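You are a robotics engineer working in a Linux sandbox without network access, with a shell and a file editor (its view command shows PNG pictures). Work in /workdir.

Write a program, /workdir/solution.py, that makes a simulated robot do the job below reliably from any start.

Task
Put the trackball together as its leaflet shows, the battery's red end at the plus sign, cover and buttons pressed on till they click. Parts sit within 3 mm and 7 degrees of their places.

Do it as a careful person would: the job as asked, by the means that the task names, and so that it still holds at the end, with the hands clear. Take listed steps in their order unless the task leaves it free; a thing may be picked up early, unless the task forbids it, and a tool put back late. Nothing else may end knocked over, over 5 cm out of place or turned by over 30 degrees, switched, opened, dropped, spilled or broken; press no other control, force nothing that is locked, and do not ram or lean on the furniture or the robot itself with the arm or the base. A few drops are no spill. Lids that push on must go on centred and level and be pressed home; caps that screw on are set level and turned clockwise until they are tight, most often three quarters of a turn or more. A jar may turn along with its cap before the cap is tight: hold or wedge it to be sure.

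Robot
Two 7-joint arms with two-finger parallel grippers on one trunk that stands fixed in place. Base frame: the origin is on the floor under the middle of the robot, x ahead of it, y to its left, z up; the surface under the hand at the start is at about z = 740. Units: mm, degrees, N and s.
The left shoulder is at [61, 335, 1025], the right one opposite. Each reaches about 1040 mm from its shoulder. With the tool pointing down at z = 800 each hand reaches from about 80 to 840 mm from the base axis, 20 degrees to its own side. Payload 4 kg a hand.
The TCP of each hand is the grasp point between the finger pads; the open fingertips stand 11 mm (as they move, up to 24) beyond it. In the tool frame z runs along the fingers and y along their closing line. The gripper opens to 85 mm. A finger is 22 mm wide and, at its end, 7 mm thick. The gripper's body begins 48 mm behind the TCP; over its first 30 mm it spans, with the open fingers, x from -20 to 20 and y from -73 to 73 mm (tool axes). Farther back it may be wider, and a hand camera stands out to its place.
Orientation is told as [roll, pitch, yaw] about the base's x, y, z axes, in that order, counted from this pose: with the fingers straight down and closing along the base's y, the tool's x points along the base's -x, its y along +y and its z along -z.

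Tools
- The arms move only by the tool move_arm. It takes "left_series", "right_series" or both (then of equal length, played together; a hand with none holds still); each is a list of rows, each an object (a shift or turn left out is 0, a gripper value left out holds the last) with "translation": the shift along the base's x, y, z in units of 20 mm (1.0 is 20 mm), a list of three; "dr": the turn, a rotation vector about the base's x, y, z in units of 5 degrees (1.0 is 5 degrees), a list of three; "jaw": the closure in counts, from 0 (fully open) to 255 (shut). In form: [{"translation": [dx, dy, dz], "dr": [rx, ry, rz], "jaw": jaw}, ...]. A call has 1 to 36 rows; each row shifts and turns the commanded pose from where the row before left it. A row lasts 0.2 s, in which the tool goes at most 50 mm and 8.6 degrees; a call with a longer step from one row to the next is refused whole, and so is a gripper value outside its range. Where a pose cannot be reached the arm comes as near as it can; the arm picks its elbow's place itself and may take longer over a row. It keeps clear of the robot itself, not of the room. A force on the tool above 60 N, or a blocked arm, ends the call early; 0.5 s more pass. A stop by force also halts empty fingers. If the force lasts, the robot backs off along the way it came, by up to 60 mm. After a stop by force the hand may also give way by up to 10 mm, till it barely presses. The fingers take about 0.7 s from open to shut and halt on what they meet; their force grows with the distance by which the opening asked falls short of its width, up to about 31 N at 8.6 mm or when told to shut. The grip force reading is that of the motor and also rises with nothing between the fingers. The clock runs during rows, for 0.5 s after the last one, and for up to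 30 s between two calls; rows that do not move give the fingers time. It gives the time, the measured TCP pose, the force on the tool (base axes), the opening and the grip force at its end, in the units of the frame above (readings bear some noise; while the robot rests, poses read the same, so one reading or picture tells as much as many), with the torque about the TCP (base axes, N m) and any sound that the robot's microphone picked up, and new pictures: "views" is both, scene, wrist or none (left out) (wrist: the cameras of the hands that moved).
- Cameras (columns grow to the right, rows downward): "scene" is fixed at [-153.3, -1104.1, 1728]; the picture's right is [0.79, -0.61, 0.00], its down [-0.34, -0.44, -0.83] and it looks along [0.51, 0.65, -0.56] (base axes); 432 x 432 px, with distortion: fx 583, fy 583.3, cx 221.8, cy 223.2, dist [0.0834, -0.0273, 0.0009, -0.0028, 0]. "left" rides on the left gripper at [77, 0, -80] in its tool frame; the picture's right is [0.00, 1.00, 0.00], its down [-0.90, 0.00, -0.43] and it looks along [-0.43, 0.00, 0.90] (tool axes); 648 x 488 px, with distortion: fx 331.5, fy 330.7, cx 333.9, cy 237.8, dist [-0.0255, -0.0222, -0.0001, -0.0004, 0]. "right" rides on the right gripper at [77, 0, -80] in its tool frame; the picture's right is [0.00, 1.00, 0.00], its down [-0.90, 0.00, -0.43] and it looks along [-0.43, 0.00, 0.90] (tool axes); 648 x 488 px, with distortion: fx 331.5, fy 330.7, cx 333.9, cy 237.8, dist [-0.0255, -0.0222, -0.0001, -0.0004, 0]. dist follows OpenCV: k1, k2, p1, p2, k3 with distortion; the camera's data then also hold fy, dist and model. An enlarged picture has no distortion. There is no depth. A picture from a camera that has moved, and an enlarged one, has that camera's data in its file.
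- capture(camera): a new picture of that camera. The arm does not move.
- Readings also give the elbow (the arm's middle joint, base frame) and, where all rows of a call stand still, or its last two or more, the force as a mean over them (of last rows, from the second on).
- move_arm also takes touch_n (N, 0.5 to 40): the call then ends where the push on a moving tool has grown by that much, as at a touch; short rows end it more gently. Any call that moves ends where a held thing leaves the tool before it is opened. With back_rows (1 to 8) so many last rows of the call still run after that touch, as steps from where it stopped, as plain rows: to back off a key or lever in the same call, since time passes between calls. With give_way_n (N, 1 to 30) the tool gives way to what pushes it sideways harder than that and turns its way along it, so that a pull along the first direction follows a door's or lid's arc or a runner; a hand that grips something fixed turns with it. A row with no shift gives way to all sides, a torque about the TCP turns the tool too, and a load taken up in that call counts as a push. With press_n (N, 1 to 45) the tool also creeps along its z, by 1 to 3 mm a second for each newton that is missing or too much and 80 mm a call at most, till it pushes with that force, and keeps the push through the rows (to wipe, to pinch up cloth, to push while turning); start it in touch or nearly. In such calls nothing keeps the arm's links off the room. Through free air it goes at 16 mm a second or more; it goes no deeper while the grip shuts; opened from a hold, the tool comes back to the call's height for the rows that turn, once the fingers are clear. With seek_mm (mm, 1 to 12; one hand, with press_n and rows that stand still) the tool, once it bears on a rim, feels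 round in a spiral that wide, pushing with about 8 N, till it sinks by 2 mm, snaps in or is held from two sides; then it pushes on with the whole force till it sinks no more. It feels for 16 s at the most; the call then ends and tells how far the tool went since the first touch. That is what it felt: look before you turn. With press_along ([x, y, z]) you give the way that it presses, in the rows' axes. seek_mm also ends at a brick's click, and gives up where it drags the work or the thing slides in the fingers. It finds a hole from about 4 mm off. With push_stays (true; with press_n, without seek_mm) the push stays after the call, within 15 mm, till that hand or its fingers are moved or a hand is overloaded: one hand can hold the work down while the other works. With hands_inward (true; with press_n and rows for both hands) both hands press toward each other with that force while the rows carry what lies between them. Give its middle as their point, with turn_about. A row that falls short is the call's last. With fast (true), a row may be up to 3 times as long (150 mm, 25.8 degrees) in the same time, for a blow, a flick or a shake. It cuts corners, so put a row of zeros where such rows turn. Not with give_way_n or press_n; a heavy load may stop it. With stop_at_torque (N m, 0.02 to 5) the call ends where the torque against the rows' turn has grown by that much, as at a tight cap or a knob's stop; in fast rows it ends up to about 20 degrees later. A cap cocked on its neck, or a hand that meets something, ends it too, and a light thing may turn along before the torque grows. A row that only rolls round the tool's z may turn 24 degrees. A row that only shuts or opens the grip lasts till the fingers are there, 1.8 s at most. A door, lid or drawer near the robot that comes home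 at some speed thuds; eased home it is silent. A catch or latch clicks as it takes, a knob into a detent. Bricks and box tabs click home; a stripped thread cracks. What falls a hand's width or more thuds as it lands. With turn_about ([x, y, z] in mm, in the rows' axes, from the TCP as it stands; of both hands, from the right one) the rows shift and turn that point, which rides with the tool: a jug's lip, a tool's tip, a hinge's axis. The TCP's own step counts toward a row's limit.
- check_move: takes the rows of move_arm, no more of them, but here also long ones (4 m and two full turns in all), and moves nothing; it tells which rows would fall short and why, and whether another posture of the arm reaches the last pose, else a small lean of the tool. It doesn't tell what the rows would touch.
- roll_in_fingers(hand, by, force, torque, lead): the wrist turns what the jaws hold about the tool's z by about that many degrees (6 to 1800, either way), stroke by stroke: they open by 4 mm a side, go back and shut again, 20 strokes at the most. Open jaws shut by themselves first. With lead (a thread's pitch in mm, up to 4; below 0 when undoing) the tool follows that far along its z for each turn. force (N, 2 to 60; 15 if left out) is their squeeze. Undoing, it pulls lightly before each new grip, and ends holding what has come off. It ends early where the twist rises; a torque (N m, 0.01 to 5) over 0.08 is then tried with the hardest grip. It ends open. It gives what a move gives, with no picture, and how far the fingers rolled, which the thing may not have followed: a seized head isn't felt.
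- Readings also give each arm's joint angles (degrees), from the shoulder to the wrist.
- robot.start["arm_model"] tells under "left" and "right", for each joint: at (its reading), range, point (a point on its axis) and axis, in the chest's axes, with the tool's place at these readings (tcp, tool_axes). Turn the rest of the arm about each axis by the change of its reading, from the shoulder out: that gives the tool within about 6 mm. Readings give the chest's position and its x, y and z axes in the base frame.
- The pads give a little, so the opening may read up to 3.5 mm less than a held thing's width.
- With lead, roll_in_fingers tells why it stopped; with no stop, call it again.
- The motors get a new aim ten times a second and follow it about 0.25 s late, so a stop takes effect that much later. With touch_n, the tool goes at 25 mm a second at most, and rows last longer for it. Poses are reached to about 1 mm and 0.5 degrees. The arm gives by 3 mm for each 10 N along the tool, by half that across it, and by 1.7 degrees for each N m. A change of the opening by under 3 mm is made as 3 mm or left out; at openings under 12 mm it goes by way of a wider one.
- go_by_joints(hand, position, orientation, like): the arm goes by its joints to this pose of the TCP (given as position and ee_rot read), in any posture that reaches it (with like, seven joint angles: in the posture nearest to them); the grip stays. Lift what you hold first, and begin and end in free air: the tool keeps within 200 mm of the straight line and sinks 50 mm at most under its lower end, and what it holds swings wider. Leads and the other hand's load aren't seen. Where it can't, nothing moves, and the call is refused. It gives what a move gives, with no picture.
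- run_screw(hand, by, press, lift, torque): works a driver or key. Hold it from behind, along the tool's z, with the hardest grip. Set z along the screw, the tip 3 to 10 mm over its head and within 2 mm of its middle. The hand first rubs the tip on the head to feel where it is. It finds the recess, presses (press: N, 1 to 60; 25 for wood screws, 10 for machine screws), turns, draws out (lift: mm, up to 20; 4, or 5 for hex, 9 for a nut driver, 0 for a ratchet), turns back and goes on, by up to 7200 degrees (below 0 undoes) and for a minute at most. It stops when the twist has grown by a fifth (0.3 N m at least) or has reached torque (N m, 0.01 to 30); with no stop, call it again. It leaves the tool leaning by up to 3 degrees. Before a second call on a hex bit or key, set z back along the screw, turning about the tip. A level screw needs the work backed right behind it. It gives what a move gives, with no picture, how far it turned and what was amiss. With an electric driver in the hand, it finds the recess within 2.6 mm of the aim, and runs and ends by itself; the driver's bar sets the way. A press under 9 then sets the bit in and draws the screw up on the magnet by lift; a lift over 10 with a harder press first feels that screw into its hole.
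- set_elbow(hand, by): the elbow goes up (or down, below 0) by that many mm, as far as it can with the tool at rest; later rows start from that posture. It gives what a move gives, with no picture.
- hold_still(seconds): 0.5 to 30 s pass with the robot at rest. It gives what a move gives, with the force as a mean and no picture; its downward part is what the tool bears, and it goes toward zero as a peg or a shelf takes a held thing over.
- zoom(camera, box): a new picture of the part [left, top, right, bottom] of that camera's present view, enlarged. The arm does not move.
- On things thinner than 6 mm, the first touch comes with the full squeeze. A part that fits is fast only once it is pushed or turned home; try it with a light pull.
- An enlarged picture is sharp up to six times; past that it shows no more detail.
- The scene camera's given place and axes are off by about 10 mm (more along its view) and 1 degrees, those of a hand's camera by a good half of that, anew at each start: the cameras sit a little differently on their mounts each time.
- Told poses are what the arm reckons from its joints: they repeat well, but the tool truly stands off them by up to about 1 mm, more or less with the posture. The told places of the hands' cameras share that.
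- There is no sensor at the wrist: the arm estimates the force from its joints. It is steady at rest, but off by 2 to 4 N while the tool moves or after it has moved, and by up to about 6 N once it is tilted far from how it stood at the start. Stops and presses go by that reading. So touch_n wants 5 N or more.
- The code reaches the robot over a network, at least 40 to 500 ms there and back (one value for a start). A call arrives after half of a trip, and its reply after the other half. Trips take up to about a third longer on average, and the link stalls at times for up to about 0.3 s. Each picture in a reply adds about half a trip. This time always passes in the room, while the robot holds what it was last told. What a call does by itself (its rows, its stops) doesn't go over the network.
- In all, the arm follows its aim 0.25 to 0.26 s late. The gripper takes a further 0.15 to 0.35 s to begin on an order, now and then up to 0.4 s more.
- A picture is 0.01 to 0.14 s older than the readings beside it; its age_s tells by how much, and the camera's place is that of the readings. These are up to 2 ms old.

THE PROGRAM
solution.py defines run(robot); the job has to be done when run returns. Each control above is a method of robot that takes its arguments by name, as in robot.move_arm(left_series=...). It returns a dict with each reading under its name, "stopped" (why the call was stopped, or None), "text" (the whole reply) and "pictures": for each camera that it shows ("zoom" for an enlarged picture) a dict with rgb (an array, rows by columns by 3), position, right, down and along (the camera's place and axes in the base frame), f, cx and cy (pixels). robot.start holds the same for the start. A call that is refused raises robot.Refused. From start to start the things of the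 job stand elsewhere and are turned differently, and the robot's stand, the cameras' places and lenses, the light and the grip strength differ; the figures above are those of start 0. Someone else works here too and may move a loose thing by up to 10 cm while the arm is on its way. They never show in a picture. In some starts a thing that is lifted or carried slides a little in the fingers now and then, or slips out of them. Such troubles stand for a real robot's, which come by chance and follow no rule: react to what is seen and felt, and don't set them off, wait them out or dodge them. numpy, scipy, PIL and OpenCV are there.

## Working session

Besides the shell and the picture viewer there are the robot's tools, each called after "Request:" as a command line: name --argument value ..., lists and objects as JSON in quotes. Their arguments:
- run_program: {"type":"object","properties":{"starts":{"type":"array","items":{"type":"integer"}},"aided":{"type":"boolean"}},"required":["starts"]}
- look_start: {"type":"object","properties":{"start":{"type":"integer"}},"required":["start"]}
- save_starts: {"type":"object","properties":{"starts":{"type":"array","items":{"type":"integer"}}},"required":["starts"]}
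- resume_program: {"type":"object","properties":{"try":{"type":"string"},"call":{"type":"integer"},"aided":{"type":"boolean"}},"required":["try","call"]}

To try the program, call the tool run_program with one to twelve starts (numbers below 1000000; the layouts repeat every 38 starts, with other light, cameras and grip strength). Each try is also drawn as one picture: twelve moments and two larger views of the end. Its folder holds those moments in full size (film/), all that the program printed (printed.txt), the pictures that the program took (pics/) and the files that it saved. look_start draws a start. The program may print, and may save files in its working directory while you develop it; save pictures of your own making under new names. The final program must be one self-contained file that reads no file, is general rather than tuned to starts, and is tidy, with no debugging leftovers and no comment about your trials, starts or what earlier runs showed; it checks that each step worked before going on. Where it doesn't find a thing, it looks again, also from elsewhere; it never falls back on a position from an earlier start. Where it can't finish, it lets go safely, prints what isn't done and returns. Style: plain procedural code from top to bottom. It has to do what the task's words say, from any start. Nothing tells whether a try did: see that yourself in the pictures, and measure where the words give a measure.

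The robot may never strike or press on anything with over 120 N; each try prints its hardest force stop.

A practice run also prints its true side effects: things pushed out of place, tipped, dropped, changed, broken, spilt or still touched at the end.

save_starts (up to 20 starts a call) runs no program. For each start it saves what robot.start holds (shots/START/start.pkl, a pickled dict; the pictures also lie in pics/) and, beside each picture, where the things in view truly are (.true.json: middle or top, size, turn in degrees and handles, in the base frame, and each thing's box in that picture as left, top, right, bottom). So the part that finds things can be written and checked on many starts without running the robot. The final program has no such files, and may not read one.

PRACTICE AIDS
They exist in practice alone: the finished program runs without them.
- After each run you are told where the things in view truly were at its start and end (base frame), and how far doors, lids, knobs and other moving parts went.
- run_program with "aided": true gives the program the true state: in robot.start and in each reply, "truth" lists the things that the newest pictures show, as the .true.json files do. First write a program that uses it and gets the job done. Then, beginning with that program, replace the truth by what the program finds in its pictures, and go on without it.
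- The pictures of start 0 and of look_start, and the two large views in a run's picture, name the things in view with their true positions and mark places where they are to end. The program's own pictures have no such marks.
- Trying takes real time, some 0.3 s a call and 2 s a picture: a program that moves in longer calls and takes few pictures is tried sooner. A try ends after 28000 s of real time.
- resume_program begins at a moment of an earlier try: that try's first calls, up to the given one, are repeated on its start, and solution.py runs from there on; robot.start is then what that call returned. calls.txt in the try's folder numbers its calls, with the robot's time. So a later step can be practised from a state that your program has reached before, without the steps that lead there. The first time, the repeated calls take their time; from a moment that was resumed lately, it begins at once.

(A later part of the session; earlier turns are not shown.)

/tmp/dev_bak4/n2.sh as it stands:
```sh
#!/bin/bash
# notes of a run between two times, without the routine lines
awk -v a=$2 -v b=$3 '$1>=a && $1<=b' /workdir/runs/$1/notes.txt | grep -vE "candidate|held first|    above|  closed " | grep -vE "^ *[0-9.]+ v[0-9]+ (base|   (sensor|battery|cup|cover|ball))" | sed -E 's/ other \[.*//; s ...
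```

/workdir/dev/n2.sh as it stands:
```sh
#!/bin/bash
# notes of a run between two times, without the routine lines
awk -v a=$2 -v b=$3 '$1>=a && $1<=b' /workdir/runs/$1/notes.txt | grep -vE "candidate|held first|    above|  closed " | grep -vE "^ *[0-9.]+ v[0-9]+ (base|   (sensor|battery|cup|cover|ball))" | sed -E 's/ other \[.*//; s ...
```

```bash
cd /workdir/dev && ./n2.sh 032_start48 95 150; echo; ./n2.sh 032_start52 185 420; echo; ./n2.sh 032_start128 120 200
```

```text
101.8 v22 base [ 0.16 -0.12 -0.12 -0.03 0.01 -0.07] 0.98 339
101.8 v22 inspect sensor 0.77 [[0.74 0.25]] 
101.8 v22 PLAN battery left 14 [118.68 0. 0. ] [-91.83 -0. 0. ] [ 0. 0. 20.49] 1.00 False
105.3 v23 track battery 1 [-0.22 -0.26 0.63 -1.11 -0.61 -0.04] 1.00 [-0.05 0.1 -0.63 1.11 0.61 0.01] 1.00
107.0 v24 track battery 1 [-0.55 0.67 -0.43 -0.49 -0.27 -0.06] 0.88 [ 0.17 -0.3 0.43 0.49 0.27 -0.01] 0.86
107.0 v24 track battery 2 [ 0.38 -0.53 1.19 -1.5 -0.82 0.06] 0.93 [-0.15 0.32 -1.19 1.5 0.82 0.03] 0.92
107.0 v24 pick at [631.95 205.2 747.1 ] 118.69 open 28 
110.6 v24 down [-0.42 0.06 -0.98 -0.18 0.1 0.25]
114.9 v24 SETBACK ['battery']
147.5 v33 base [ 0.08 0.01 -0.36 -0.05 0.05 0.05] 0.96 1375
147.5 v33 button [ 606.83 -133.88 749.75] -28.84 up [0. 1. 0.]
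147.5 v33 button [577.25 -43.3 749.75] -59.45 up [0. 1. 0.]
147.5 v33 PLAN battery left 14 [116.19 -15. 0. ] [-91.75 -15. 0. ] [ 3. 0. 22.19] 6.79 False

194.9 v36 base [ 0.42 0.04 0.02 0.02 -0.01 -0.09] 0.90 355
194.9 v36 inspect battery 0.95 [[0.78 0.45]] 
194.9 v36 still sensor 0.67 (1.3081541008257307, 0.9100696674283713)
194.9 v36 PLAN cup left 52 [90.12 5. -0. ] [-177.15 5. 0. ] [-0.78 0. 24.76] 0.10 False
199.5 v37 track cup 1 [ 0.25 0.24 -0.8 -0.25 -0.65 0. ] 0.92 [-0.23 0.05 0.8 0.25 0.65 0. ] 0.92
202.2 v38 track cup 1 [0. 0. 0. 0. 0. 0.] 0.00 [-0. 0. 0. 0. 0. -0.] 0.00
202.2 v38 SETBACK ['cup']
229.3 v44 base [ 0.16 0.16 -0.03 0. -0.05 0.18] 0.84 904
229.3 v44 button [653.43 -91.46 747. ] 6.71 up [-0. 0. 1.]
229.3 v44 button [ 658.35 -135.54 747. ] 6.43 up [-0. -0. 1.]
229.3 v44 PLAN cup left 52 [-88.24 5. -0. ] [-177.15 5. 0. ] [-0.78 0. 24.76] 0.10 False
260.6 v45 track cup 1 [ 0.57 -0.26 -0.99 2.17 -0.14 -0. ] 0.89 [-0.06 -0.49 0.99 -2.17 0.14 0. ] 0.90
263.3 v46 track cup 1 [-0.12 0.12 -0.35 -0.8 -0.07 -0.37] 0.64 [-0.05 0.23 0.35 0.8 0.07 0.07] 0.65
263.3 v46 track cup 2 [ 0.1 -0.45 -0.7 -0.48 0.1 -0.79] 0.77 [-0.06 0.41 0.7 0.48 -0.11 0.02] 0.80
263.3 v46 pick at [601.17 223.68 740. ] 0.68 open 66 
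268.0 v46 down [ 0.24 -0.35 0.11 -0.07 0.07 -0.25]
270.5 v47 grip [ 0.61 0.06 0.11 0. -0. 0.01] 0.56 
277.1 v48 held [-0.08 -0.05 0.09 -0. -0.04 0. ] 0.74 
277.1 v49 base [ 0.42 0.11 -0.21 0. -0.01 -0.04] 0.77 76
280.2 v50 held [-0.09 -0.04 0.09 -0. -0.04 0. ] 0.75 
280.2 v51 base [ 0. -0.03 -0.24 -0. -0.01 -0.1 ] 0.73 60
285.0 v51 STOP 3 the force on the tool change
285.0 v51 lowered (0, 0) [-0.01 0.4 -0.07] fall 0.00 [-0.5 0.9 2.7]
294.0 v53 base [ 0.01 0.13 -0.07 0.02 -0.01 0.12] 0.87 312
294.0 v53 inspect cup 0.82 [[0.78 1.58]] 
294.0 v53 still battery 0.95 (0.5946464462380684, 0.35595128847682495)
294.0 v53 PLAN cover left 38 [110.21 0. -0. ] [-87.16 -0. 0. ] [ 0. 0. 33.94] 0.33 False
298.1 v54 track cover 1 [ 0.36 0.08 -0.45 -1.23 -0.32 0.16] 1.00 [-0.07 0.35 0.45 1.23 0.32 -0.05] 1.00
300.8 v55 track cover 1 [ 0.26 -0.15 0.42 0.81 -0.31 0.06] 0.96 [-0.35 0.34 -0.42 -0.81 0.31 0.04] 0.96
300.8 v55 track cover 2 [ 0.09 -0.05 0.01 0.34 -0.03 -0.07] 0.99 [-0.01 -0.09 -0.01 -0.34 0.03 0.02] 0.99
300.8 v55 pick at [ 569.37 -136.84 740. ] 110.37 open 52 
305.7 v55 down [-0.49 0.14 0.55 0.33 -0.26 0.15]
308.2 v56 grip [ 0.17 0.09 -0.09 -0. -0.17 -0.06] 0.98 
316.4 v57 held [ 0.12 0.08 -0.15 -0.02 -0.01 -0.02] 0.99 
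316.4 v58 base [-0.43 -0.18 0.15 0.02 -0.01 0.09] 0.88 59
319.5 v59 held [ 0.11 0.06 -0.16 -0.02 -0.01 -0.02] 0.99 
319.5 v60 base [ 0.38 -0.7 0.1 0.01 -0.01 -0.16] 0.70 44
324.9 v60 STOP 5 the force on the tool change
324.9 v60 lowered (0, 0) [0.24 0.23 0.76] fall 0.00 [0.7 2. 3.2]
335.8 v62 base [ 0.11 0.95 -0.05 0.02 -0. 0.06] 0.84 220
335.8 v62 inspect cover 1.00 [[1.1 0.87]] 
335.8 v62 still cup 0.81 (0.7297427946894549, 1.3705239034760306)
335.8 v62 press with left 0.10 [93.63 -0. 0. ]
343.8 v62 press [ 0.2 -0.1 2.1] [ 0.36 -0.29 0.47]
345.2 v62 press [-1.7 1.2 7.3] [ 0.66 -0.39 0.37]
346.6 v62 press [-2.2 1.8 12.5] [ 0.66 -0.39 0.27]
348.0 v62 press [-4.4 3.1 18.1] [ 0.66 -0.39 0.17]
349.5 v62 [move_arm] ['heard: snap']
349.5 v62 press [-6.2 4.3 22.6] [ 0.46 -0.29 -0.53]
356.9 v64 base [-0.1 -0.13 0.09 0.02 -0. 0.07] 0.89 239
356.9 v64 still cup 0.81 (0.8871111570499781, 3.02381945083287)
356.9 v64 PLAN button right 52 [96.43 0. 0. ] [92.88 -0. 0. ] [ 0. -0. 31.8] 3.09 False
377.0 v65 track button 1 [-0.84 0.05 0.06 0.56 0.62 0.01] 0.88 [ 0.17 -0.13 -0.06 -0.56 -0.62 0.04] 0.88
379.7 v66 track button 1 [-0.02 -0.1 0.33 0.16 -0.38 -0.49] 0.71 [-0.09 0.1 -0.33 -0.16 0.38 0.12] 0.73
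379.7 v66 track button 2 [-0.16 0.17 0.06 0.72 0.83 0.35] 0.79 [ 0.23 -0.18 -0.06 -0.72 -0.83 -0.16] 0.79
379.7 v66 pick at [ 657.65 -135.63 747. ] 6.30 open 66 
384.5 v66 down [ 0.34 -0.58 -0.34 0.12 -0.09 -0.06]
386.8 v67 grip [-0.09 0.13 -0.01 0.03 -0.04 -0.16] 0.88 
392.4 v68 held [ 0.01 0. -0.02 0.01 -0.03 -0.07] 0.83 
392.4 v69 base [-0.39 -0.09 0.1 0.01 -0.01 -0.21] 0.73 71
395.7 v70 held [ 0.04 -0.01 0.05 0.01 -0.02 -0.07] 0.76 
395.7 v71 base [-0.22 -0.06 0.02 -0. 0. -0.16] 0.60 49
400.4 v71 [move_arm] ['heard: snap', "stopped in row 3 (right hand): the force on the tool changed by as much as was asked; the commanded pose now lie
400.4 v71 lowered (0, 0) [-0.54 -0.65 0.65] fall 0.00 [2.5 0.6 0.7]
412.0 v73 base [-0.13 -0.09 -0.01 0. 0. 0.22] 0.84 174
412.0 v73 still cup 0.95 (1.2267688150496512, 1.9071340975033189)
412.0 v73 PLAN button left 20 [-173.29 5. -0. ] [-177.26 5. 0. ] [13.56 0. 40.32] 5.18 False

125.3 v24 track battery 1 [ 0.26 -0.21 0.09 1.69 0.67 -0.85] 0.98 [ 0.03 -0.11 -0.08 -1.69 -0.66 -0.07] 0.98
127.6 v25 track battery 1 [-0.31 0.39 0.57 1.51 0.6 0.51] 0.94 [ 0.07 -0.2 -0.57 -1.51 -0.6 -0.01] 0.94
127.6 v25 track battery 2 [ 0.14 -0.15 -0.1 1.26 0.5 -0.13] 0.96 [-0.01 0.01 0.1 -1.26 -0.5 0.01] 0.96
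127.6 v25 pick at [700.27 137.05 751.1 ] -68.37 open 28 
131.8 v25 down [-0.5 -0.31 -0.02 0.19 -0.35 -0.18]
133.8 v26 grip [ 0.52 0.42 0.03 -0. 0.07 -0.01] 1.00 
139.2 v27 held [-0.05 0.05 0.06 -0. 0.02 0.02] 0.90 
139.2 v28 base [-0.09 -0.09 -0.21 -0.02 0.01 0.27] 0.99 106
141.8 v29 held [-0.02 0.04 -0.05 -0. 0.01 0.01] 0.93 
141.8 v30 base [-0.13 0.06 -0.21 -0.01 0.01 0.04] 1.00 109
143.9 v30 STOP 1 the held thing left the tool
145.9 v30 STOP 5 the force on the tool change
145.9 v30 lowered (0, 0) [0.48 0.6 7.67] fall 0.00 [-0.1 -1.1 -0.2]
145.9 v30 SETBACK ['battery']
180.2 v39 base [ 0.23 -0.17 -0.4 -0.04 0.1 -0.25] 0.86 1428
180.2 v39 button [653.21 -92.06 747. ] 6.11 up [-0. -0. 1.]
180.2 v39 button [ 658. -135.56 747. ] 5.65 up [-0. 0. 1.]
```

```bash
cd /workdir/dev && cat x_drop.py; grep -h "left the tool" ../runs/0*/notes.txt | wc -l; for d in ../runs/0[23]*; do n=$(grep -c "left the tool" $d/notes.txt 2>/dev/null); [ "$n" != "0" ] && echo $d $n && grep -B12 "left the tool" $d/notes.txt | grep -E "PLAN|pick at|grip |held \[|left the tool" | cut -c1-110; done 2>/dev/null | head -70
```

```text
_carry, _follow = carry, follow
DROP = {"done": [], "now": None, "rng": None}
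DROP_KINDS = ["sensor", "battery", "cup", "cover", "button", "ball"]
def carry(job, plan, pose):
    key = (plan["part"]["kind"], len(job["fitted"]))
    if DROP["rng"] is None: DROP["rng"] = np.random.default_rng(int(job["robot"].start["pictures"]["left"]["rgb"].sum()))
    if key not in DROP["done"] and key[0] in DROP_KINDS:
        DROP["done"].append(key); DROP["now"] = plan
    return _carry(job, plan, pose)
def follow(job, hand, path, width=None, **options):
    plan = DROP["now"]
    if plan is None or plan["hand"] != hand: return _follow(job, hand, path, width, **options)
    DROP["now"] = None
    rng = DROP["rng"]; f = rng.uniform(0.1, 1.0) if rng.random() < 0.6 else rng.uniform(0.75, 1.0)
    k = max(2, round(f * len(path))); path = path[:k]
    if len(path) > 30: _follow(job, hand, path[:-10]); path = path[-10:]
    rows = []
    for start, end in zip([tool_pose(job, hand)] + path, path):
        step = step_between(start, end)
        rows.append({"translation": (step[:3] / 20).tolist(), "dr": (step[3:] / 5).tolist()})
    rows[max(len(rows) - 3, 0)]["jaw"] = jaw_counts(min(opening(job, hand) + 8, 85))
    reply = command(job, "move_arm", **{hand + "_series": rows + [{}, {}]})
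    set_fingers(job, hand, 0)
    note("DROPPED", plan["part"]["kind"], f, "at", held_pose(job, plan)[:3, 3], "rel", (inverse(job["base"]) @ held_pose(job, plan))[:3, 3], "opening", opening(job, hand))
    return dict(reply, stopped="left the tool")
_note_state = note_state
def note_state(job):
    _note_state(job)
    kind = missing(job)[0]
    note("TRUTH", kind, truth_of(job, kind), [truth_of(job, kind, p["pose"]) for p in job["loose"] if p["kind"] == kind])
10
../runs/021_start0 1
  72.5 v13 PLAN sensor right 24 [83.45  0.   -0.  ] [-85.68  -0.     0.  ] [ 0.    0.   27.15] 1.33 None
  95.0 v15   pick at [578.61 111.07 740.  ] 82.93 open 38 [([579.0, 111.0, 745.0], -96.0, 0)]
 105.9 v15     [move_arm] ['stopped in row 19 (right hand): the held thing left the tool; the commanded pose i
../runs/021_start10 1
 127.0 v33 PLAN battery left 14 [119.66  -0.     0.  ] [-91.98  -0.     0.  ] [ 0.    0.   20.49] 0.40 None
 132.9 v35   pick at [633.12 203.97 751.  ] 118.62 open 28 [([632.0, 205.0, 747.0], 119.0, 0)]
 140.6 v35     [move_arm] ['stopped in row 4 (left hand): the held thing left the tool; the commanded pose is 
../runs/021_start5 1
  62.8 v14 PLAN sensor left 24 [130.39   0.     0.01] [-97.75  -0.     0.  ] [ 0.    0.   27.15] 1.33 None
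  74.0 v16   pick at [585.17 314.26 740.  ] 131.19 open 38 [([585.0, 314.0, 745.0], 131.0, 0)]
  84.8 v16     [move_arm] ['stopped in row 13 (left hand): the held thing left the tool; the commanded pose is
../runs/022_start10 1
  66.3 v13 PLAN sensor left 24 [138.22   0.     0.  ] [-91.87  -0.     0.  ] [ 0.    0.   27.15] 1.33 None
  80.9 v15   pick at [507.86 122.95 740.  ] 138.07 open 38 [([508.0, 123.0, 745.0], 138.0, 0)]
  91.0 v15     [move_arm] ['stopped in row 7 (left hand): the held thing left the tool; the commanded pose is 
../runs/022_start22 1
 112.5 v21 PLAN battery left 14 [169.09  -0.01   0.  ] [88.4 -0.   0. ] [ 0.   -0.   20.49] 0.49 None
 118.3 v23   pick at [688.71 307.91 747.1 ] -15.91 open 28 [([689.0, 307.0, 747.0], -16.0, 0)]
 125.9 v23     [move_arm] ['stopped in row 4 (left hand): the held thing left the tool; the commanded pose is 
../runs/024_start9 2
 875.7 v189 PLAN cover left 38 [-60.21  -1.75   6.86] [-82.87  -0.     0.  ] [ 0.    0.   37.94] 0.99 None
 878.7 v191   pick at [594.54 168.79 733.1 ] -60.31 open 52 [([592.0, 169.0, 752.0], -60.0, 180)]
 883.6 v192   grip [-0.89  0.63 -0.    0.   -0.02 -0.06] 0.49 ERR [ 1.83 -1.9  -8.79] tilt true 176 est 5.6
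 887.5 v192     [move_arm] ['stopped in row 10 (left hand): the held thing left the tool; the commanded pose i
1175.2 v254   held [ 0.04 -0.19 -0.74 -0.01  0.02 -0.16] 0.65 ERR [ 0.34  1.21 -6.46] tilt true 178 est 0.3
1181.5 v254 PLAN cover left 38 [60.12 -0.15  0.07] [-82.79  -0.     0.  ] [ 0.    0.   33.94] 0.33 None
1184.3 v256   pick at [589.96 169.71 730.13] 59.85 open 52 [([591.0, 167.0, 752.0], 60.0, 180)]
1190.0 v257   grip [ 0.01  1.36  0.03  0.   -0.02  0.09] 0.49 ERR [-0.25  2.7  -9.56] tilt true 180 est 7.3
1195.8 v257     [move_arm] ['stopped in row 19 (left hand): the held thing left the tool; the commanded pose i
../runs/031_start24 2
 158.1 v32 PLAN cup left 52 [-150.06    0.     -0.  ] [81.64 -0.    0.  ] [ 0.   0.  24.8] 0.00 False
 165.0 v34   pick at [660.62  72.49 740.  ] -0.76 open 66 
 171.3 v35   grip [ 0.12  0.08  0.04 -0.   -0.08  0.  ] 0.74 
 173.3 v35     [move_arm] ['stopped in row 5 (left hand): the held thing left the tool; the commanded pose is 
 212.8 v44 PLAN cup left 52 [29.09 -0.   -0.  ] [81.62 -0.    0.  ] [ 0.   0.  24.8] 0.00 False
 247.8 v46   pick at [662.08  72.55 740.  ] 178.40 open 66 
 254.1 v47   grip [ 0.19  0.08  0.01  0.   -0.06  0.01] 0.86 
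 256.5 v47     [move_arm] ['stopped in row 4 (left hand): the held thing left the tool; the commanded pose is 
../runs/032_start128 1
 127.6 v25   pick at [700.27 137.05 751.1 ] -68.37 open 28 
 133.8 v26   grip [ 0.52  0.42  0.03 -0.    0.07 -0.01] 1.00 
 139.2 v27   held [-0.05  0.05  0.06 -0.    0.02  0.02] 0.90 
 141.8 v29   held [-0.02  0.04 -0.05 -0.    0.01  0.01] 0.93 
 143.9 v30     [move_arm] ['stopped in row 1 (left hand): the held thing left the tool; the commanded pose is 
```

Request:
run_program --starts '[152,153,154,155,156,157,158,159,160,161,163,164]'

```text
start 152: the program ran to its end; ended at 505 s after 264 calls; force stops 0; side effects: none; picture: runs/033_start152/film.png
truly, at the start (base frame, mm): trackball base middle [655.0, -89.0, 754.0], turned -86.0 degrees; sensor board middle [579.0, 111.0, 745.0], turned -96.0 degrees; blue battery middle [737.0, 30.0, 751.0], turned -95.0 degrees; bearing cup middle [655.0, 107.0, 748.0], turned -82.0 degrees; trackball ball middle [725.0, -242.0, 766.0], turned -92.0 degrees; palm cover middle [538.0, -265.0, 752.0], turned -86.0 degrees; click button middle [661.0, -213.0, 758.0], turned -90.0 degrees; click button middle [596.0, -230.0, 751.0], turned 5.0 degrees; wax tin middle [601.0, 205.0, 758.0], turned -90.0 degrees; oil bottle middle [601.0, 278.0, 778.0], turned -90.0 degrees; red spring box middle [501.0, -435.0, 758.0], turned -85.0 degrees; yellow switch box middle [406.0, -435.0, 758.0], turned -98.0 degrees; green damper box middle [596.0, -435.0, 758.0], turned -93.0 degrees; polish bottle middle [601.0, 345.0, 793.0], turned -90.0 degrees; purple cable box middle [491.0, -545.0, 758.0], turned -96.0 degrees; orange stabiliser box middle [586.0, -545.0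, 758.0], turned -87.0 degrees
truly, at the end (base frame, mm): trackball base middle [655.0, -89.0, 754.0], turned -86.0 degrees; sensor board middle [681.0, -86.0, 755.0], turned 94.0 degrees; blue battery middle [612.0, -91.0, 757.0], turned -86.0 degrees; bearing cup middle [681.0, -86.0, 769.0], turned -22.0 degrees; trackball ball middle [681.0, -86.0, 782.0], turned -149.0 degrees; palm cover middle [612.0, -92.0, 763.0], turned 94.0 degrees; click button middle [673.0, -40.0, 763.0], turned 94.0 degrees; click button middle [680.0, -134.0, 763.0], turned -86.0 degrees; yellow switch box middle [406.0, -435.0, 758.0], turned -98.0 degrees; teal keycap box middle [396.0, -545.0, 758.0], turned -86.0 degrees; red spring box middle [501.0, -435.0, 758.0], turned -85.0 degrees; purple cable box middle [491.0, -545.0, 758.0], turned -96.0 degrees; green damper box middle [596.0, -435.0, 758.0], turned -93.0 degrees; orange stabiliser box middle [586.0, -545.0, 758.0], turned -87.0 degrees; polish bottle middle [601.0, 345.0, 793.0], turned -90.0 degrees; brown carton left bottom flap middle [391.0, -725.0, 748.0], turned to 0.0 degrees (shut 90.0, open 0.0)
truly, parts that move: brown carton left bottom flap turns from 90 (shut) to 0 (open) degrees: 0 at the start, 0 to 0 on the way, 0 at the end
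180.7 SETBACK ['battery']
230.0 SETBACK ['cup']
The trackball is assembled.

start 153: the program ran to its end; ended at 359 s after 230 calls; force stops 0; side effects: none; picture: runs/033_start153/film.png
truly, at the start (base frame, mm): trackball base middle [535.0, -55.0, 754.0], turned -83.0 degrees; sensor board middle [636.0, 159.0, 745.0], turned -83.0 degrees; blue battery middle [632.0, 75.0, 751.0], turned -111.0 degrees; bearing cup middle [555.0, 136.0, 748.0], turned 15.0 degrees; trackball ball middle [630.0, -231.0, 762.0], turned -30.0 degrees; palm cover middle [467.0, -200.0, 752.0], turned -19.0 degrees; click button middle [555.0, -166.0, 758.0], turned -92.0 degrees; click button middle [554.0, -210.0, 758.0], turned -92.0 degrees; green damper box middle [496.0, -385.0, 758.0], turned -93.0 degrees; wax tin middle [501.0, 255.0, 758.0], turned -90.0 degrees; red spring box middle [401.0, -385.0, 758.0], turned -85.0 degrees; orange stabiliser box middle [486.0, -495.0, 758.0], turned -87.0 degrees; oil bottle middle [501.0, 328.0, 778.0], turned -90.0 degrees; purple cable box middle [391.0, -495.0, 758.0], turned -96.0 degrees; card cradle middle [632.0, 75.0, 744.0], turned -111.0 degrees; yellow switch box middle [306.0, -385.0, 758.0], turned -98.0 degrees
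truly, at the end (base frame, mm): trackball base middle [535.0, -55.0, 754.0], turned -83.0 degrees; sensor board middle [560.0, -52.0, 755.0], turned 98.0 degrees; bearing cup middle [560.0, -51.0, 769.0], turned 83.0 degrees; trackball ball middle [560.0, -51.0, 782.0], turned 157.0 degrees; palm cover middle [492.0, -61.0, 763.0], turned 98.0 degrees; click button middle [563.0, -99.0, 763.0], turned -83.0 degrees; click button middle [550.0, -6.0, 763.0], turned -84.0 degrees; purple cable box middle [391.0, -495.0, 758.0], turned -96.0 degrees; polish bottle middle [501.0, 395.0, 793.0], turned -90.0 degrees; teal keycap box middle [296.0, -495.0, 758.0], turned -86.0 degrees; red spring box middle [401.0, -385.0, 758.0], turned -85.0 degrees; orange stabiliser box middle [486.0, -495.0, 758.0], turned -87.0 degrees; yellow switch box middle [306.0, -385.0, 758.0], turned -98.0 degrees; green damper box middle [496.0, -385.0, 758.0], turned -93.0 degrees; oil bottle middle [501.0, 328.0, 778.0], turned -90.0 degrees; brown carton left wall middle [376.0, -675.0, 748.0], turned to 2.0 degrees (shut 90.0, open 0.0)
truly, parts that move: brown carton left wall turns from 90 (shut) to 0 (open) degrees: 2 at the start, 2 to 2 on the way, 2 at the end
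The trackball is assembled.

start 154: the program ran to its end; ended at 378 s after 241 calls; force stops 0; side effects: none; picture: runs/033_start154/film.png
truly, at the start (base frame, mm): trackball base middle [625.0, 0.0, 754.0], turned -84.0 degrees; sensor board middle [575.0, 114.0, 745.0], turned -121.0 degrees; blue battery middle [647.0, 125.0, 751.0], turned -68.0 degrees; bearing cup middle [536.0, 205.0, 748.0], turned 121.0 degrees; trackball ball middle [681.0, -199.0, 762.0], turned 100.0 degrees; palm cover middle [529.0, -132.0, 752.0], turned -83.0 degrees; click button middle [614.0, -111.0, 758.0], turned -90.0 degrees; click button middle [614.0, -155.0, 758.0], turned -90.0 degrees; red spring box middle [451.0, -335.0, 758.0], turned -85.0 degrees; yellow switch box middle [356.0, -335.0, 758.0], turned -98.0 degrees; wax tin middle [551.0, 305.0, 758.0], turned -90.0 degrees; green damper box middle [546.0, -335.0, 758.0], turned -93.0 degrees; button holder middle [614.0, -133.0, 747.0], turned -90.0 degrees; oil bottle middle [551.0, 378.0, 778.0], turned -90.0 degrees; card cradle middle [647.0, 125.0, 744.0], turned -68.0 degrees; ball stand middle [681.0, -131.0, 744.0], turned -90.0 degrees
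truly, at the end (base frame, mm): trackball base middle [625.0, 0.0, 754.0], turned -84.0 degrees; sensor board middle [651.0, 3.0, 755.0], turned 96.0 degrees; bearing cup middle [651.0, 3.0, 769.0], turned 21.0 degrees; trackball ball middle [651.0, 3.0, 782.0], turned -76.0 degrees; palm cover middle [582.0, -4.0, 763.0], turned 96.0 degrees; click button middle [652.0, -44.0, 763.0], turned -83.0 degrees; click button middle [642.0, 49.0, 763.0], turned 96.0 degrees; teal keycap box middle [346.0, -445.0, 758.0], turned -86.0 degrees; purple cable box middle [441.0, -445.0, 758.0], turned -96.0 degrees; yellow switch box middle [356.0, -335.0, 758.0], turned -98.0 degrees; red spring box middle [451.0, -335.0, 758.0], turned -85.0 degrees; orange stabiliser box middle [536.0, -445.0, 758.0], turned -87.0 degrees; brown carton left bottom flap middle [341.0, -625.0, 748.0], turned to 0.0 degrees (shut 90.0, open 0.0); brown carton left wall middle [426.0, -625.0, 748.0], turned to 2.0 degrees (shut 90.0, open 0.0); green damper box middle [546.0, -335.0, 758.0], turned -93.0 degrees; brown carton left top flap middle [511.0, -625.0, 748.0], turned to 0.0 degrees (shut 90.0, open 0.0)
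truly, parts that move: brown carton left bottom flap turns from 90 (shut) to 0 (open) degrees: 0 at the start, 0 to 0 on the way, 0 at the end; brown carton left wall turns from 90 (shut) to 0 (open) degrees: 2 at the start, 2 to 2 on the way, 2 at the end; brown carton left top flap turns from 90 (shut) to 0 (open) degrees: 0 at the start, 0 to 0 on the way, 0 at the end
The trackball is assembled.

start 155: the program ran to its end; ended at 390 s after 243 calls; force stops 0; side effects: none; picture: runs/033_start155/film.png
truly, at the start (base frame, mm): trackball base middle [579.0, -74.0, 754.0], turned -82.0 degrees; sensor board middle [479.0, 101.0, 745.0], turned 26.0 degrees; blue battery middle [594.0, 114.0, 747.0], turned 146.0 degrees; bearing cup middle [548.0, 44.0, 748.0], turned 176.0 degrees; trackball ball middle [630.0, -252.0, 766.0], turned -87.0 degrees; palm cover middle [453.0, -208.0, 752.0], turned -88.0 degrees; click button middle [526.0, -225.0, 758.0], turned -102.0 degrees; click button middle [517.0, -268.0, 758.0], turned -102.0 degrees; wax tin middle [501.0, 205.0, 758.0], turned -90.0 degrees; oil bottle middle [501.0, 278.0, 778.0], turned -90.0 degrees; polish bottle middle [501.0, 345.0, 793.0], turned -90.0 degrees; card cradle middle [641.0, 50.0, 744.0], turned -90.0 degrees; button holder middle [521.0, -246.0, 747.0], turned -102.0 degrees; green damper box middle [496.0, -435.0, 758.0], turned -93.0 degrees; red spring box middle [401.0, -435.0, 758.0], turned -85.0 degrees; care box middle [701.0, 265.0, 755.0], turned -90.0 degrees
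truly, at the end (base frame, mm): trackball base middle [579.0, -74.0, 754.0], turned -82.0 degrees; sensor board middle [604.0, -71.0, 755.0], turned -82.0 degrees; bearing cup middle [605.0, -70.0, 769.0], turned -116.0 degrees; trackball ball middle [605.0, -70.0, 782.0], turned 147.0 degrees; palm cover middle [536.0, -81.0, 763.0], turned 98.0 degrees; click button middle [594.0, -25.0, 763.0], turned -81.0 degrees; click button middle [607.0, -118.0, 763.0], turned 98.0 degrees; red spring box middle [401.0, -435.0, 758.0], turned -85.0 degrees; purple cable box middle [391.0, -545.0, 758.0], turned -96.0 degrees; yellow switch box middle [306.0, -435.0, 758.0], turned -98.0 degrees; teal keycap box middle [296.0, -545.0, 758.0], turned -86.0 degrees; green damper box middle [496.0, -435.0, 758.0], turned -93.0 degrees; polish bottle middle [501.0, 345.0, 793.0], turned -90.0 degrees; orange stabiliser box middle [486.0, -545.0, 758.0], turned -87.0 degrees; oil bottle middle [501.0, 278.0, 778.0], turned -90.0 degrees; brown carton left wall middle [376.0, -725.0, 748.0], turned to 2.0 degrees (shut 90.0, open 0.0)
truly, parts that move: brown carton left wall turns from 90 (shut) to 0 (open) degrees: 2 at the start, 2 to 2 on the way, 2 at the end
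The trackball is assembled.

start 156: the program ran to its end; ended at 383 s after 229 calls; force stops 0; side effects: none; picture: runs/033_start156/film.png
truly, at the start (base frame, mm): trackball base middle [535.0, 51.0, 754.0], turned 84.0 degrees; sensor board middle [584.0, 216.0, 745.0], turned -142.0 degrees; blue battery middle [651.0, 111.0, 747.0], turned 104.0 degrees; bearing cup middle [500.0, 225.0, 748.0], turned 173.0 degrees; trackball ball middle [630.0, -141.0, 762.0], turned 59.0 degrees; palm cover middle [471.0, -96.0, 752.0], turned -82.0 degrees; click button middle [561.0, -63.0, 758.0], turned -90.0 degrees; click button middle [561.0, -107.0, 758.0], turned -90.0 degrees; card cradle middle [641.0, 200.0, 744.0], turned -90.0 degrees; wax tin middle [501.0, 355.0, 758.0], turned -90.0 degrees; red spring box middle [401.0, -285.0, 758.0], turned -85.0 degrees; oil bottle middle [501.0, 428.0, 778.0], turned -90.0 degrees; green damper box middle [496.0, -285.0, 758.0], turned -93.0 degrees; yellow switch box middle [306.0, -285.0, 758.0], turned -98.0 degrees; trackball leaflet middle [785.0, 52.0, 873.0], turned -91.0 degrees; button holder middle [561.0, -85.0, 747.0], turned -90.0 degrees
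truly, at the end (base frame, mm): trackball base middle [535.0, 51.0, 754.0], turned 84.0 degrees; sensor board middle [509.0, 54.0, 755.0], turned 85.0 degrees; bearing cup middle [509.0, 53.0, 769.0], turned 44.0 degrees; trackball ball middle [509.0, 53.0, 782.0], turned 37.0 degrees; palm cover middle [578.0, 46.0, 763.0], turned -96.0 degrees; click button middle [518.0, 100.0, 763.0], turned 84.0 degrees; click button middle [508.0, 6.0, 763.0], turned 85.0 degrees; polish bottle middle [501.0, 495.0, 793.0], turned -90.0 degrees; purple cable box middle [391.0, -395.0, 758.0], turned -96.0 degrees; oil bottle middle [501.0, 428.0, 778.0], turned -90.0 degrees; teal keycap box middle [296.0, -395.0, 758.0], turned -86.0 degrees; brown carton left wall middle [376.0, -575.0, 748.0], turned to 2.0 degrees (shut 90.0, open 0.0); orange stabiliser box middle [486.0, -395.0, 758.0], turned -87.0 degrees; brown carton left top flap middle [461.0, -575.0, 748.0], turned to 0.0 degrees (shut 90.0, open 0.0); brown carton left bottom flap middle [291.0, -575.0, 748.0], turned to 0.0 degrees (shut 90.0, open 0.0); wax tin middle [501.0, 355.0, 758.0], turned -90.0 degrees
truly, parts that move: brown carton left wall turns from 90 (shut) to 0 (open) degrees: 2 at the start, 2 to 2 on the way, 2 at the end; brown carton left top flap turns from 90 (shut) to 0 (open) degrees: 0 at the start, 0 to 0 on the way, 0 at the end; brown carton left bottom flap turns from 90 (shut) to 0 (open) degrees: 0 at the start, 0 to 0 on the way, 0 at the end
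The trackball is assembled.

start 157: the program ran to its end; ended at 381 s after 242 calls; force stops 0; side effects: none; picture: runs/033_start157/film.png
truly, at the start (base frame, mm): trackball base middle [545.0, 132.0, 754.0], turned -98.0 degrees; sensor board middle [585.0, 314.0, 745.0], turned 131.0 degrees; blue battery middle [521.0, 269.0, 747.0], turned -142.0 degrees; bearing cup middle [517.0, 334.0, 748.0], turned 175.0 degrees; trackball ball middle [641.0, -52.0, 766.0], turned -73.0 degrees; palm cover middle [483.0, -14.0, 752.0], turned -83.0 degrees; click button middle [569.0, 19.0, 758.0], turned -92.0 degrees; click button middle [560.0, -45.0, 757.0], turned -114.0 degrees; red spring box middle [401.0, -235.0, 758.0], turned -85.0 degrees; green damper box middle [496.0, -235.0, 758.0], turned -93.0 degrees; wax tin middle [501.0, 405.0, 758.0], turned -90.0 degrees; yellow switch box middle [306.0, -235.0, 758.0], turned -98.0 degrees; button holder middle [569.0, -3.0, 747.0], turned -92.0 degrees; oil bottle middle [501.0, 478.0, 778.0], turned -90.0 degrees; card cradle middle [641.0, 250.0, 744.0], turned -90.0 degrees; ball stand middle [641.0, -52.0, 744.0], turned -73.0 degrees
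truly, at the end (base frame, mm): trackball base middle [545.0, 132.0, 754.0], turned -98.0 degrees; sensor board middle [571.0, 129.0, 755.0], turned 82.0 degrees; bearing cup middle [571.0, 128.0, 769.0], turned 169.0 degrees; trackball ball middle [571.0, 128.0, 782.0], turned 85.0 degrees; palm cover middle [503.0, 138.0, 763.0], turned 82.0 degrees; click button middle [561.0, 83.0, 763.0], turned -97.0 degrees; click button middle [573.0, 176.0, 763.0], turned -98.0 degrees; polish bottle middle [501.0, 545.0, 793.0], turned -90.0 degrees; oil bottle middle [501.0, 478.0, 778.0], turned -90.0 degrees; brown carton left wall middle [376.0, -525.0, 748.0], turned to 2.0 degrees (shut 90.0, open 0.0); brown carton left top flap middle [461.0, -525.0, 748.0], turned to 0.0 degrees (shut 90.0, open 0.0); purple cable box middle [391.0, -345.0, 758.0], turned -96.0 degrees; brown carton left bottom flap middle [291.0, -525.0, 748.0], turned to 0.0 degrees (shut 90.0, open 0.0); wax tin middle [501.0, 405.0, 758.0], turned -90.0 degrees; brown carton middle [376.0, -560.0, 742.0], turned -90.0 degrees; teal keycap box middle [296.0, -345.0, 758.0], turned -86.0 degrees
truly, parts that move: brown carton left wall turns from 90 (shut) to 0 (open) degrees: 2 at the start, 2 to 2 on the way, 2 at the end; brown carton left top flap turns from 90 (shut) to 0 (open) degrees: 0 at the start, 0 to 0 on the way, 0 at the end; brown carton left bottom flap turns from 90 (shut) to 0 (open) degrees: 0 at the start, 0 to 0 on the way, 0 at the end; brown carton front bottom flap turns from 90 (shut) to 0 (open) degrees: 0 at the start, 0 to 0 on the way, 0 at the end
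The trackball is assembled.

start 158: the program ran to its end; ended at 349 s after 241 calls; force stops 0; side effects: none; picture: runs/033_start158/film.png
truly, at the start (base frame, mm): trackball base middle [568.0, 170.0, 754.0], turned 19.0 degrees; sensor board middle [682.0, 322.0, 745.0], turned -141.0 degrees; blue battery middle [692.0, 137.0, 747.0], turned -163.0 degrees; bearing cup middle [516.0, 307.0, 748.0], turned 68.0 degrees; trackball ball middle [686.0, 8.0, 766.0], turned -97.0 degrees; palm cover middle [516.0, -13.0, 752.0], turned 174.0 degrees; click button middle [609.0, 20.0, 758.0], turned -80.0 degrees; click button middle [603.0, -56.0, 754.0], turned 7.0 degrees; wax tin middle [551.0, 405.0, 758.0], turned -90.0 degrees; oil bottle middle [551.0, 478.0, 778.0], turned -90.0 degrees; red spring box middle [451.0, -235.0, 758.0], turned -85.0 degrees; yellow switch box middle [356.0, -235.0, 758.0], turned -98.0 degrees; green damper box middle [546.0, -235.0, 758.0], turned -93.0 degrees; card cradle middle [691.0, 250.0, 744.0], turned -90.0 degrees; polish bottle middle [551.0, 545.0, 793.0], turned -90.0 degrees; button holder middle [613.0, -1.0, 747.0], turned -80.0 degrees
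truly, at the end (base frame, mm): trackball base middle [567.0, 170.0, 754.0], turned 19.0 degrees; bearing cup middle [559.0, 195.0, 769.0], turned -122.0 degrees; trackball ball middle [559.0, 195.0, 782.0], turned -77.0 degrees; palm cover middle [581.0, 130.0, 763.0], turned -161.0 degrees; click button middle [516.0, 176.0, 763.0], turned 18.0 degrees; click button middle [605.0, 206.0, 763.0], turned 20.0 degrees; brown carton left bottom flap middle [341.0, -525.0, 748.0], turned to 0.0 degrees (shut 90.0, open 0.0); brown carton left wall middle [426.0, -525.0, 748.0], turned to 2.0 degrees (shut 90.0, open 0.0); teal keycap box middle [346.0, -345.0, 758.0], turned -86.0 degrees; purple cable box middle [441.0, -345.0, 758.0], turned -96.0 degrees; polish bottle middle [551.0, 545.0, 793.0], turned -90.0 degrees; brown carton front bottom flap middle [337.0, -560.0, 742.0], turned to 0.0 degrees (shut 90.0, open 0.0); brown carton middle [426.0, -560.0, 742.0], turned -90.0 degrees; oil bottle middle [551.0, 478.0, 778.0], turned -90.0 degrees; brown carton left top flap middle [511.0, -525.0, 748.0], turned to 0.0 degrees (shut 90.0, open 0.0); wax tin middle [551.0, 405.0, 758.0], turned -90.0 degrees
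truly, parts that move: brown carton left bottom flap turns from 90 (shut) to 0 (open) degrees: 0 at the start, 0 to 0 on the way, 0 at the end; brown carton left wall turns from 90 (shut) to 0 (open) degrees: 2 at the start, 2 to 2 on the way, 2 at the end; brown carton front bottom flap turns from 90 (shut) to 0 (open) degrees: 0 at the start, 0 to 0 on the way, 0 at the end; brown carton left top flap turns from 90 (shut) to 0 (open) degrees: 0 at the start, 0 to 0 on the way, 0 at the end; brown carton front top flap turns from 90 (shut) to 0 (open) degrees: 0 at the start, 0 to 0 on the way, 0 at the end
The trackball is assembled.

start 159: the program ran to its end; ended at 436 s after 277 calls; force stops 0; side effects: none; picture: runs/033_start159/film.png
truly, at the start (base frame, mm): trackball base middle [638.0, -35.0, 754.0], turned -179.0 degrees; sensor board middle [615.0, 74.0, 745.0], turned 175.0 degrees; blue battery middle [738.0, 155.0, 747.0], turned -154.0 degrees; bearing cup middle [593.0, 179.0, 748.0], turned 156.0 degrees; trackball ball middle [733.0, -222.0, 762.0], turned -106.0 degrees; palm cover middle [560.0, -183.0, 752.0], turned -92.0 degrees; click button middle [658.0, -149.0, 758.0], turned -92.0 degrees; click button middle [656.0, -254.0, 751.0], turned 42.0 degrees; red spring box middle [501.0, -385.0, 758.0], turned -85.0 degrees; green damper box middle [596.0, -385.0, 758.0], turned -93.0 degrees; yellow switch box middle [406.0, -385.0, 758.0], turned -98.0 degrees; button holder middle [657.0, -171.0, 747.0], turned -92.0 degrees; purple cable box middle [491.0, -495.0, 758.0], turned -96.0 degrees; orange stabiliser box middle [586.0, -495.0, 758.0], turned -87.0 degrees; ball stand middle [731.0, -185.0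, 744.0], turned -90.0 degrees; wax tin middle [601.0, 255.0, 758.0], turned -90.0 degrees
truly, at the end (base frame, mm): trackball base middle [637.0, -35.0, 754.0], turned -179.0 degrees; sensor board middle [637.0, -60.0, 755.0], turned 0.0 degrees; blue battery middle [636.0, 8.0, 757.0], turned -179.0 degrees; bearing cup middle [639.0, -61.0, 769.0], turned 129.0 degrees; trackball ball middle [639.0, -61.0, 782.0], turned -44.0 degrees; palm cover middle [637.0, 8.0, 763.0], turned 1.0 degrees; click button middle [591.0, -57.0, 763.0], turned 1.0 degrees; click button middle [685.0, -56.0, 763.0], turned 1.0 degrees; teal keycap box middle [396.0, -495.0, 758.0], turned -86.0 degrees; yellow switch box middle [406.0, -385.0, 758.0], turned -98.0 degrees; purple cable box middle [491.0, -495.0, 758.0], turned -96.0 degrees; red spring box middle [501.0, -385.0, 758.0], turned -85.0 degrees; polish bottle middle [601.0, 395.0, 793.0], turned -90.0 degrees; orange stabiliser box middle [586.0, -495.0, 758.0], turned -87.0 degrees; brown carton left bottom flap middle [391.0, -675.0, 748.0], turned to 0.0 degrees (shut 90.0, open 0.0); green damper box middle [596.0, -385.0, 758.0], turned -93.0 degrees
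truly, parts that move: brown carton left bottom flap turns from 90 (shut) to 0 (open) degrees: 0 at the start, 0 to 0 on the way, 0 at the end; brown carton left wall turns from 90 (shut) to 0 (open) degrees: 2 at the start, 2 to 2 on the way, 2 at the end
214.8 SETBACK ['cover']
The trackball is assembled.

start 160: the program ran to its end; ended at 361 s after 241 calls; force stops 0; side effects: none; picture: runs/033_start160/film.png
truly, at the start (base frame, mm): trackball base middle [581.0, 10.0, 754.0], turned -90.0 degrees; sensor board middle [620.0, 223.0, 745.0], turned 28.0 degrees; blue battery middle [625.0, 104.0, 747.0], turned 8.0 degrees; bearing cup middle [531.0, 199.0, 748.0], turned 86.0 degrees; trackball ball middle [626.0, -163.0, 766.0], turned -95.0 degrees; palm cover middle [459.0, -119.0, 752.0], turned -52.0 degrees; click button middle [534.0, -100.0, 757.0], turned -165.0 degrees; click button middle [554.0, -163.0, 758.0], turned -86.0 degrees; button holder middle [553.0, -141.0, 747.0], turned -86.0 degrees; green damper box middle [496.0, -335.0, 758.0], turned -93.0 degrees; ball stand middle [626.0, -163.0, 744.0], turned -95.0 degrees; red spring box middle [401.0, -335.0, 758.0], turned -85.0 degrees; wax tin middle [501.0, 305.0, 758.0], turned -90.0 degrees; oil bottle middle [501.0, 378.0, 778.0], turned -90.0 degrees; yellow switch box middle [306.0, -335.0, 758.0], turned -98.0 degrees; orange stabiliser box middle [486.0, -445.0, 758.0], turned -87.0 degrees
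truly, at the end (base frame, mm): trackball base middle [581.0, 10.0, 754.0], turned -90.0 degrees; sensor board middle [607.0, 10.0, 755.0], turned 90.0 degrees; bearing cup middle [608.0, 11.0, 769.0], turned 149.0 degrees; trackball ball middle [608.0, 11.0, 782.0], turned 71.0 degrees; palm cover middle [538.0, 10.0, 763.0], turned 90.0 degrees; click button middle [603.0, -37.0, 763.0], turned -90.0 degrees; click button middle [603.0, 57.0, 763.0], turned 91.0 degrees; polish bottle middle [501.0, 445.0, 793.0], turned -90.0 degrees; purple cable box middle [391.0, -445.0, 758.0], turned -96.0 degrees; teal keycap box middle [296.0, -445.0, 758.0], turned -86.0 degrees; orange stabiliser box middle [486.0, -445.0, 758.0], turned -87.0 degrees; oil bottle middle [501.0, 378.0, 778.0], turned -90.0 degrees; red spring box middle [401.0, -335.0, 758.0], turned -85.0 degrees; yellow switch box middle [306.0, -335.0, 758.0], turned -98.0 degrees; brown carton left wall middle [376.0, -625.0, 748.0], turned to 2.0 degrees (shut 90.0, open 0.0); green damper box middle [496.0, -335.0, 758.0], turned -93.0 degrees
truly, parts that move: brown carton left wall turns from 90 (shut) to 0 (open) degrees: 2 at the start, 2 to 2 on the way, 2 at the end
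The trackball is assembled.

start 161: the program ran to its end; ended at 389 s after 243 calls; force stops 0; side effects: none; picture: runs/033_start161/film.png
truly, at the start (base frame, mm): trackball base middle [643.0, 32.0, 754.0], turned -83.0 degrees; sensor board middle [599.0, 236.0, 745.0], turned 111.0 degrees; blue battery middle [690.0, 191.0, 751.0], turned -119.0 degrees; bearing cup middle [616.0, 152.0, 748.0], turned -175.0 degrees; trackball ball middle [739.0, -189.0, 762.0], turned 47.0 degrees; palm cover middle [566.0, -205.0, 752.0], turned -20.0 degrees; click button middle [563.0, -94.0, 751.0], turned -117.0 degrees; click button middle [672.0, -183.0, 757.0], turned 155.0 degrees; red spring box middle [501.0, -335.0, 758.0], turned -85.0 degrees; yellow switch box middle [406.0, -335.0, 758.0], turned -98.0 degrees; green damper box middle [596.0, -335.0, 758.0], turned -93.0 degrees; wax tin middle [601.0, 305.0, 758.0], turned -90.0 degrees; button holder middle [659.0, -144.0, 747.0], turned -91.0 degrees; card cradle middle [690.0, 191.0, 744.0], turned -119.0 degrees; oil bottle middle [601.0, 378.0, 778.0], turned -90.0 degrees; purple cable box middle [491.0, -445.0, 758.0], turned -96.0 degrees
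truly, at the end (base frame, mm): trackball base middle [642.0, 33.0, 754.0], turned -83.0 degrees; sensor board middle [668.0, 36.0, 755.0], turned 97.0 degrees; bearing cup middle [668.0, 37.0, 769.0], turned 72.0 degrees; trackball ball middle [668.0, 37.0, 782.0], turned 145.0 degrees; palm cover middle [600.0, 27.0, 763.0], turned 97.0 degrees; click button middle [658.0, 82.0, 763.0], turned -82.0 degrees; click button middle [670.0, -11.0, 763.0], turned 97.0 degrees; teal keycap box middle [396.0, -445.0, 758.0], turned -86.0 degrees; purple cable box middle [491.0, -445.0, 758.0], turned -96.0 degrees; yellow switch box middle [406.0, -335.0, 758.0], turned -98.0 degrees; brown carton left bottom flap middle [391.0, -625.0, 748.0], turned to 0.0 degrees (shut 90.0, open 0.0); red spring box middle [501.0, -335.0, 758.0], turned -85.0 degrees; polish bottle middle [601.0, 445.0, 793.0], turned -90.0 degrees; brown carton left wall middle [476.0, -625.0, 748.0], turned to 2.0 degrees (shut 90.0, open 0.0); orange stabiliser box middle [586.0, -445.0, 758.0], turned -87.0 degrees; brown carton front bottom flap middle [387.0, -660.0, 742.0], turned to 0.0 degrees (shut 90.0, open 0.0)
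truly, parts that move: brown carton left bottom flap turns from 90 (shut) to 0 (open) degrees: 0 at the start, 0 to 0 on the way, 0 at the end; brown carton left wall turns from 90 (shut) to 0 (open) degrees: 2 at the start, 2 to 2 on the way, 2 at the end; brown carton front bottom flap turns from 90 (shut) to 0 (open) degrees: 0 at the start, 0 to 0 on the way, 0 at the end
The trackball is assembled.

start 163: the program ran to its end; ended at 364 s after 233 calls; force stops 0; side effects: none; picture: runs/033_start163/film.png
truly, at the start (base frame, mm): trackball base middle [679.0, 17.0, 754.0], turned -95.0 degrees; sensor board middle [560.0, 54.0, 745.0], turned 135.0 degrees; blue battery middle [716.0, 216.0, 747.0], turned -69.0 degrees; bearing cup middle [612.0, 168.0, 748.0], turned 12.0 degrees; trackball ball middle [727.0, -139.0, 766.0], turned -92.0 degrees; palm cover middle [560.0, -114.0, 752.0], turned -121.0 degrees; click button middle [646.0, -110.0, 758.0], turned -87.0 degrees; click button middle [649.0, -154.0, 758.0], turned -87.0 degrees; yellow switch box middle [406.0, -335.0, 758.0], turned -98.0 degrees; red spring box middle [501.0, -335.0, 758.0], turned -85.0 degrees; wax tin middle [601.0, 305.0, 758.0], turned -90.0 degrees; green damper box middle [596.0, -335.0, 758.0], turned -93.0 degrees; oil bottle middle [601.0, 378.0, 778.0], turned -90.0 degrees; teal keycap box middle [396.0, -445.0, 758.0], turned -86.0 degrees; purple cable box middle [491.0, -445.0, 758.0], turned -96.0 degrees; button holder middle [647.0, -132.0, 747.0], turned -87.0 degrees
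truly, at the end (base frame, mm): trackball base middle [679.0, 17.0, 754.0], turned -96.0 degrees; sensor board middle [704.0, 14.0, 755.0], turned -95.0 degrees; bearing cup middle [704.0, 13.0, 769.0], turned 34.0 degrees; trackball ball middle [704.0, 13.0, 782.0], turned -98.0 degrees; palm cover middle [636.0, 21.0, 763.0], turned -96.0 degrees; click button middle [705.0, 61.0, 763.0], turned -96.0 degrees; click button middle [696.0, -32.0, 763.0], turned -95.0 degrees; teal keycap box middle [396.0, -445.0, 758.0], turned -86.0 degrees; purple cable box middle [491.0, -445.0, 758.0], turned -96.0 degrees; yellow switch box middle [406.0, -335.0, 758.0], turned -98.0 degrees; brown carton left bottom flap middle [391.0, -625.0, 748.0], turned to 0.0 degrees (shut 90.0, open 0.0); red spring box middle [501.0, -335.0, 758.0], turned -85.0 degrees; brown carton left wall middle [476.0, -625.0, 748.0], turned to 2.0 degrees (shut 90.0, open 0.0); orange stabiliser box middle [586.0, -445.0, 758.0], turned -87.0 degrees; brown carton front bottom flap middle [387.0, -660.0, 742.0], turned to 0.0 degrees (shut 90.0, open 0.0); brown carton middle [476.0, -660.0, 742.0], turned -90.0 degrees
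truly, parts that move: brown carton left bottom flap turns from 90 (shut) to 0 (open) degrees: 0 at the start, 0 to 0 on the way, 0 at the end; brown carton left wall turns from 90 (shut) to 0 (open) degrees: 2 at the start, 2 to 2 on the way, 2 at the end; brown carton left top flap turns from 90 (shut) to 0 (open) degrees: 0 at the start, 0 to 0 on the way, 0 at the end; brown carton front top flap turns from 90 (shut) to 0 (open) degrees: 0 at the start, 0 to 0 on the way, 0 at the end; brown carton front bottom flap turns from 90 (shut) to 0 (open) degrees: 0 at the start, 0 to 0 on the way, 0 at the end
The trackball is assembled.

start 164: the program ran to its end; ended at 371 s after 229 calls; force stops 0; side effects: none; picture: runs/033_start164/film.png
truly, at the start (base frame, mm): trackball base middle [543.0, -33.0, 754.0], turned 127.0 degrees; sensor board middle [535.0, 138.0, 745.0], turned -136.0 degrees; blue battery middle [629.0, 161.0, 747.0], turned 90.0 degrees; bearing cup middle [466.0, 164.0, 748.0], turned -99.0 degrees; trackball ball middle [635.0, -177.0, 766.0], turned -110.0 degrees; palm cover middle [470.0, -219.0, 752.0], turned -99.0 degrees; click button middle [558.0, -169.0, 758.0], turned -96.0 degrees; click button middle [544.0, -232.0, 757.0], turned 174.0 degrees; button holder middle [556.0, -191.0, 747.0], turned -96.0 degrees; green damper box middle [496.0, -385.0, 758.0], turned -93.0 degrees; wax tin middle [501.0, 255.0, 758.0], turned -90.0 degrees; red spring box middle [401.0, -385.0, 758.0], turned -85.0 degrees; ball stand middle [635.0, -177.0, 744.0], turned -110.0 degrees; oil bottle middle [501.0, 328.0, 778.0], turned -90.0 degrees; card cradle middle [641.0, 100.0, 744.0], turned -90.0 degrees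; yellow switch box middle [306.0, -385.0, 758.0], turned -98.0 degrees
truly, at the end (base frame, mm): trackball base middle [543.0, -33.0, 754.0], turned 127.0 degrees; sensor board middle [522.0, -49.0, 755.0], turned -53.0 degrees; blue battery middle [577.0, -6.0, 757.0], turned 127.0 degrees; bearing cup middle [521.0, -49.0, 769.0], turned 42.0 degrees; trackball ball middle [521.0, -49.0, 782.0], turned -28.0 degrees; palm cover middle [577.0, -7.0, 763.0], turned 127.0 degrees; click button middle [553.0, -83.0, 763.0], turned -54.0 degrees; purple cable box middle [391.0, -495.0, 758.0], turned -96.0 degrees; polish bottle middle [501.0, 395.0, 793.0], turned -90.0 degrees; teal keycap box middle [296.0, -495.0, 758.0], turned -86.0 degrees; red spring box middle [401.0, -385.0, 758.0], turned -85.0 degrees; orange stabiliser box middle [486.0, -495.0, 758.0], turned -87.0 degrees; yellow switch box middle [306.0, -385.0, 758.0], turned -98.0 degrees; green damper box middle [496.0, -385.0, 758.0], turned -93.0 degrees; oil bottle middle [501.0, 328.0, 778.0], turned -90.0 degrees; brown carton left wall middle [376.0, -675.0, 748.0], turned to 2.0 degrees (shut 90.0, open 0.0)
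truly, parts that move: brown carton left wall turns from 90 (shut) to 0 (open) degrees: 2 at the start, 2 to 2 on the way, 2 at the end
The trackball is assembled.
```

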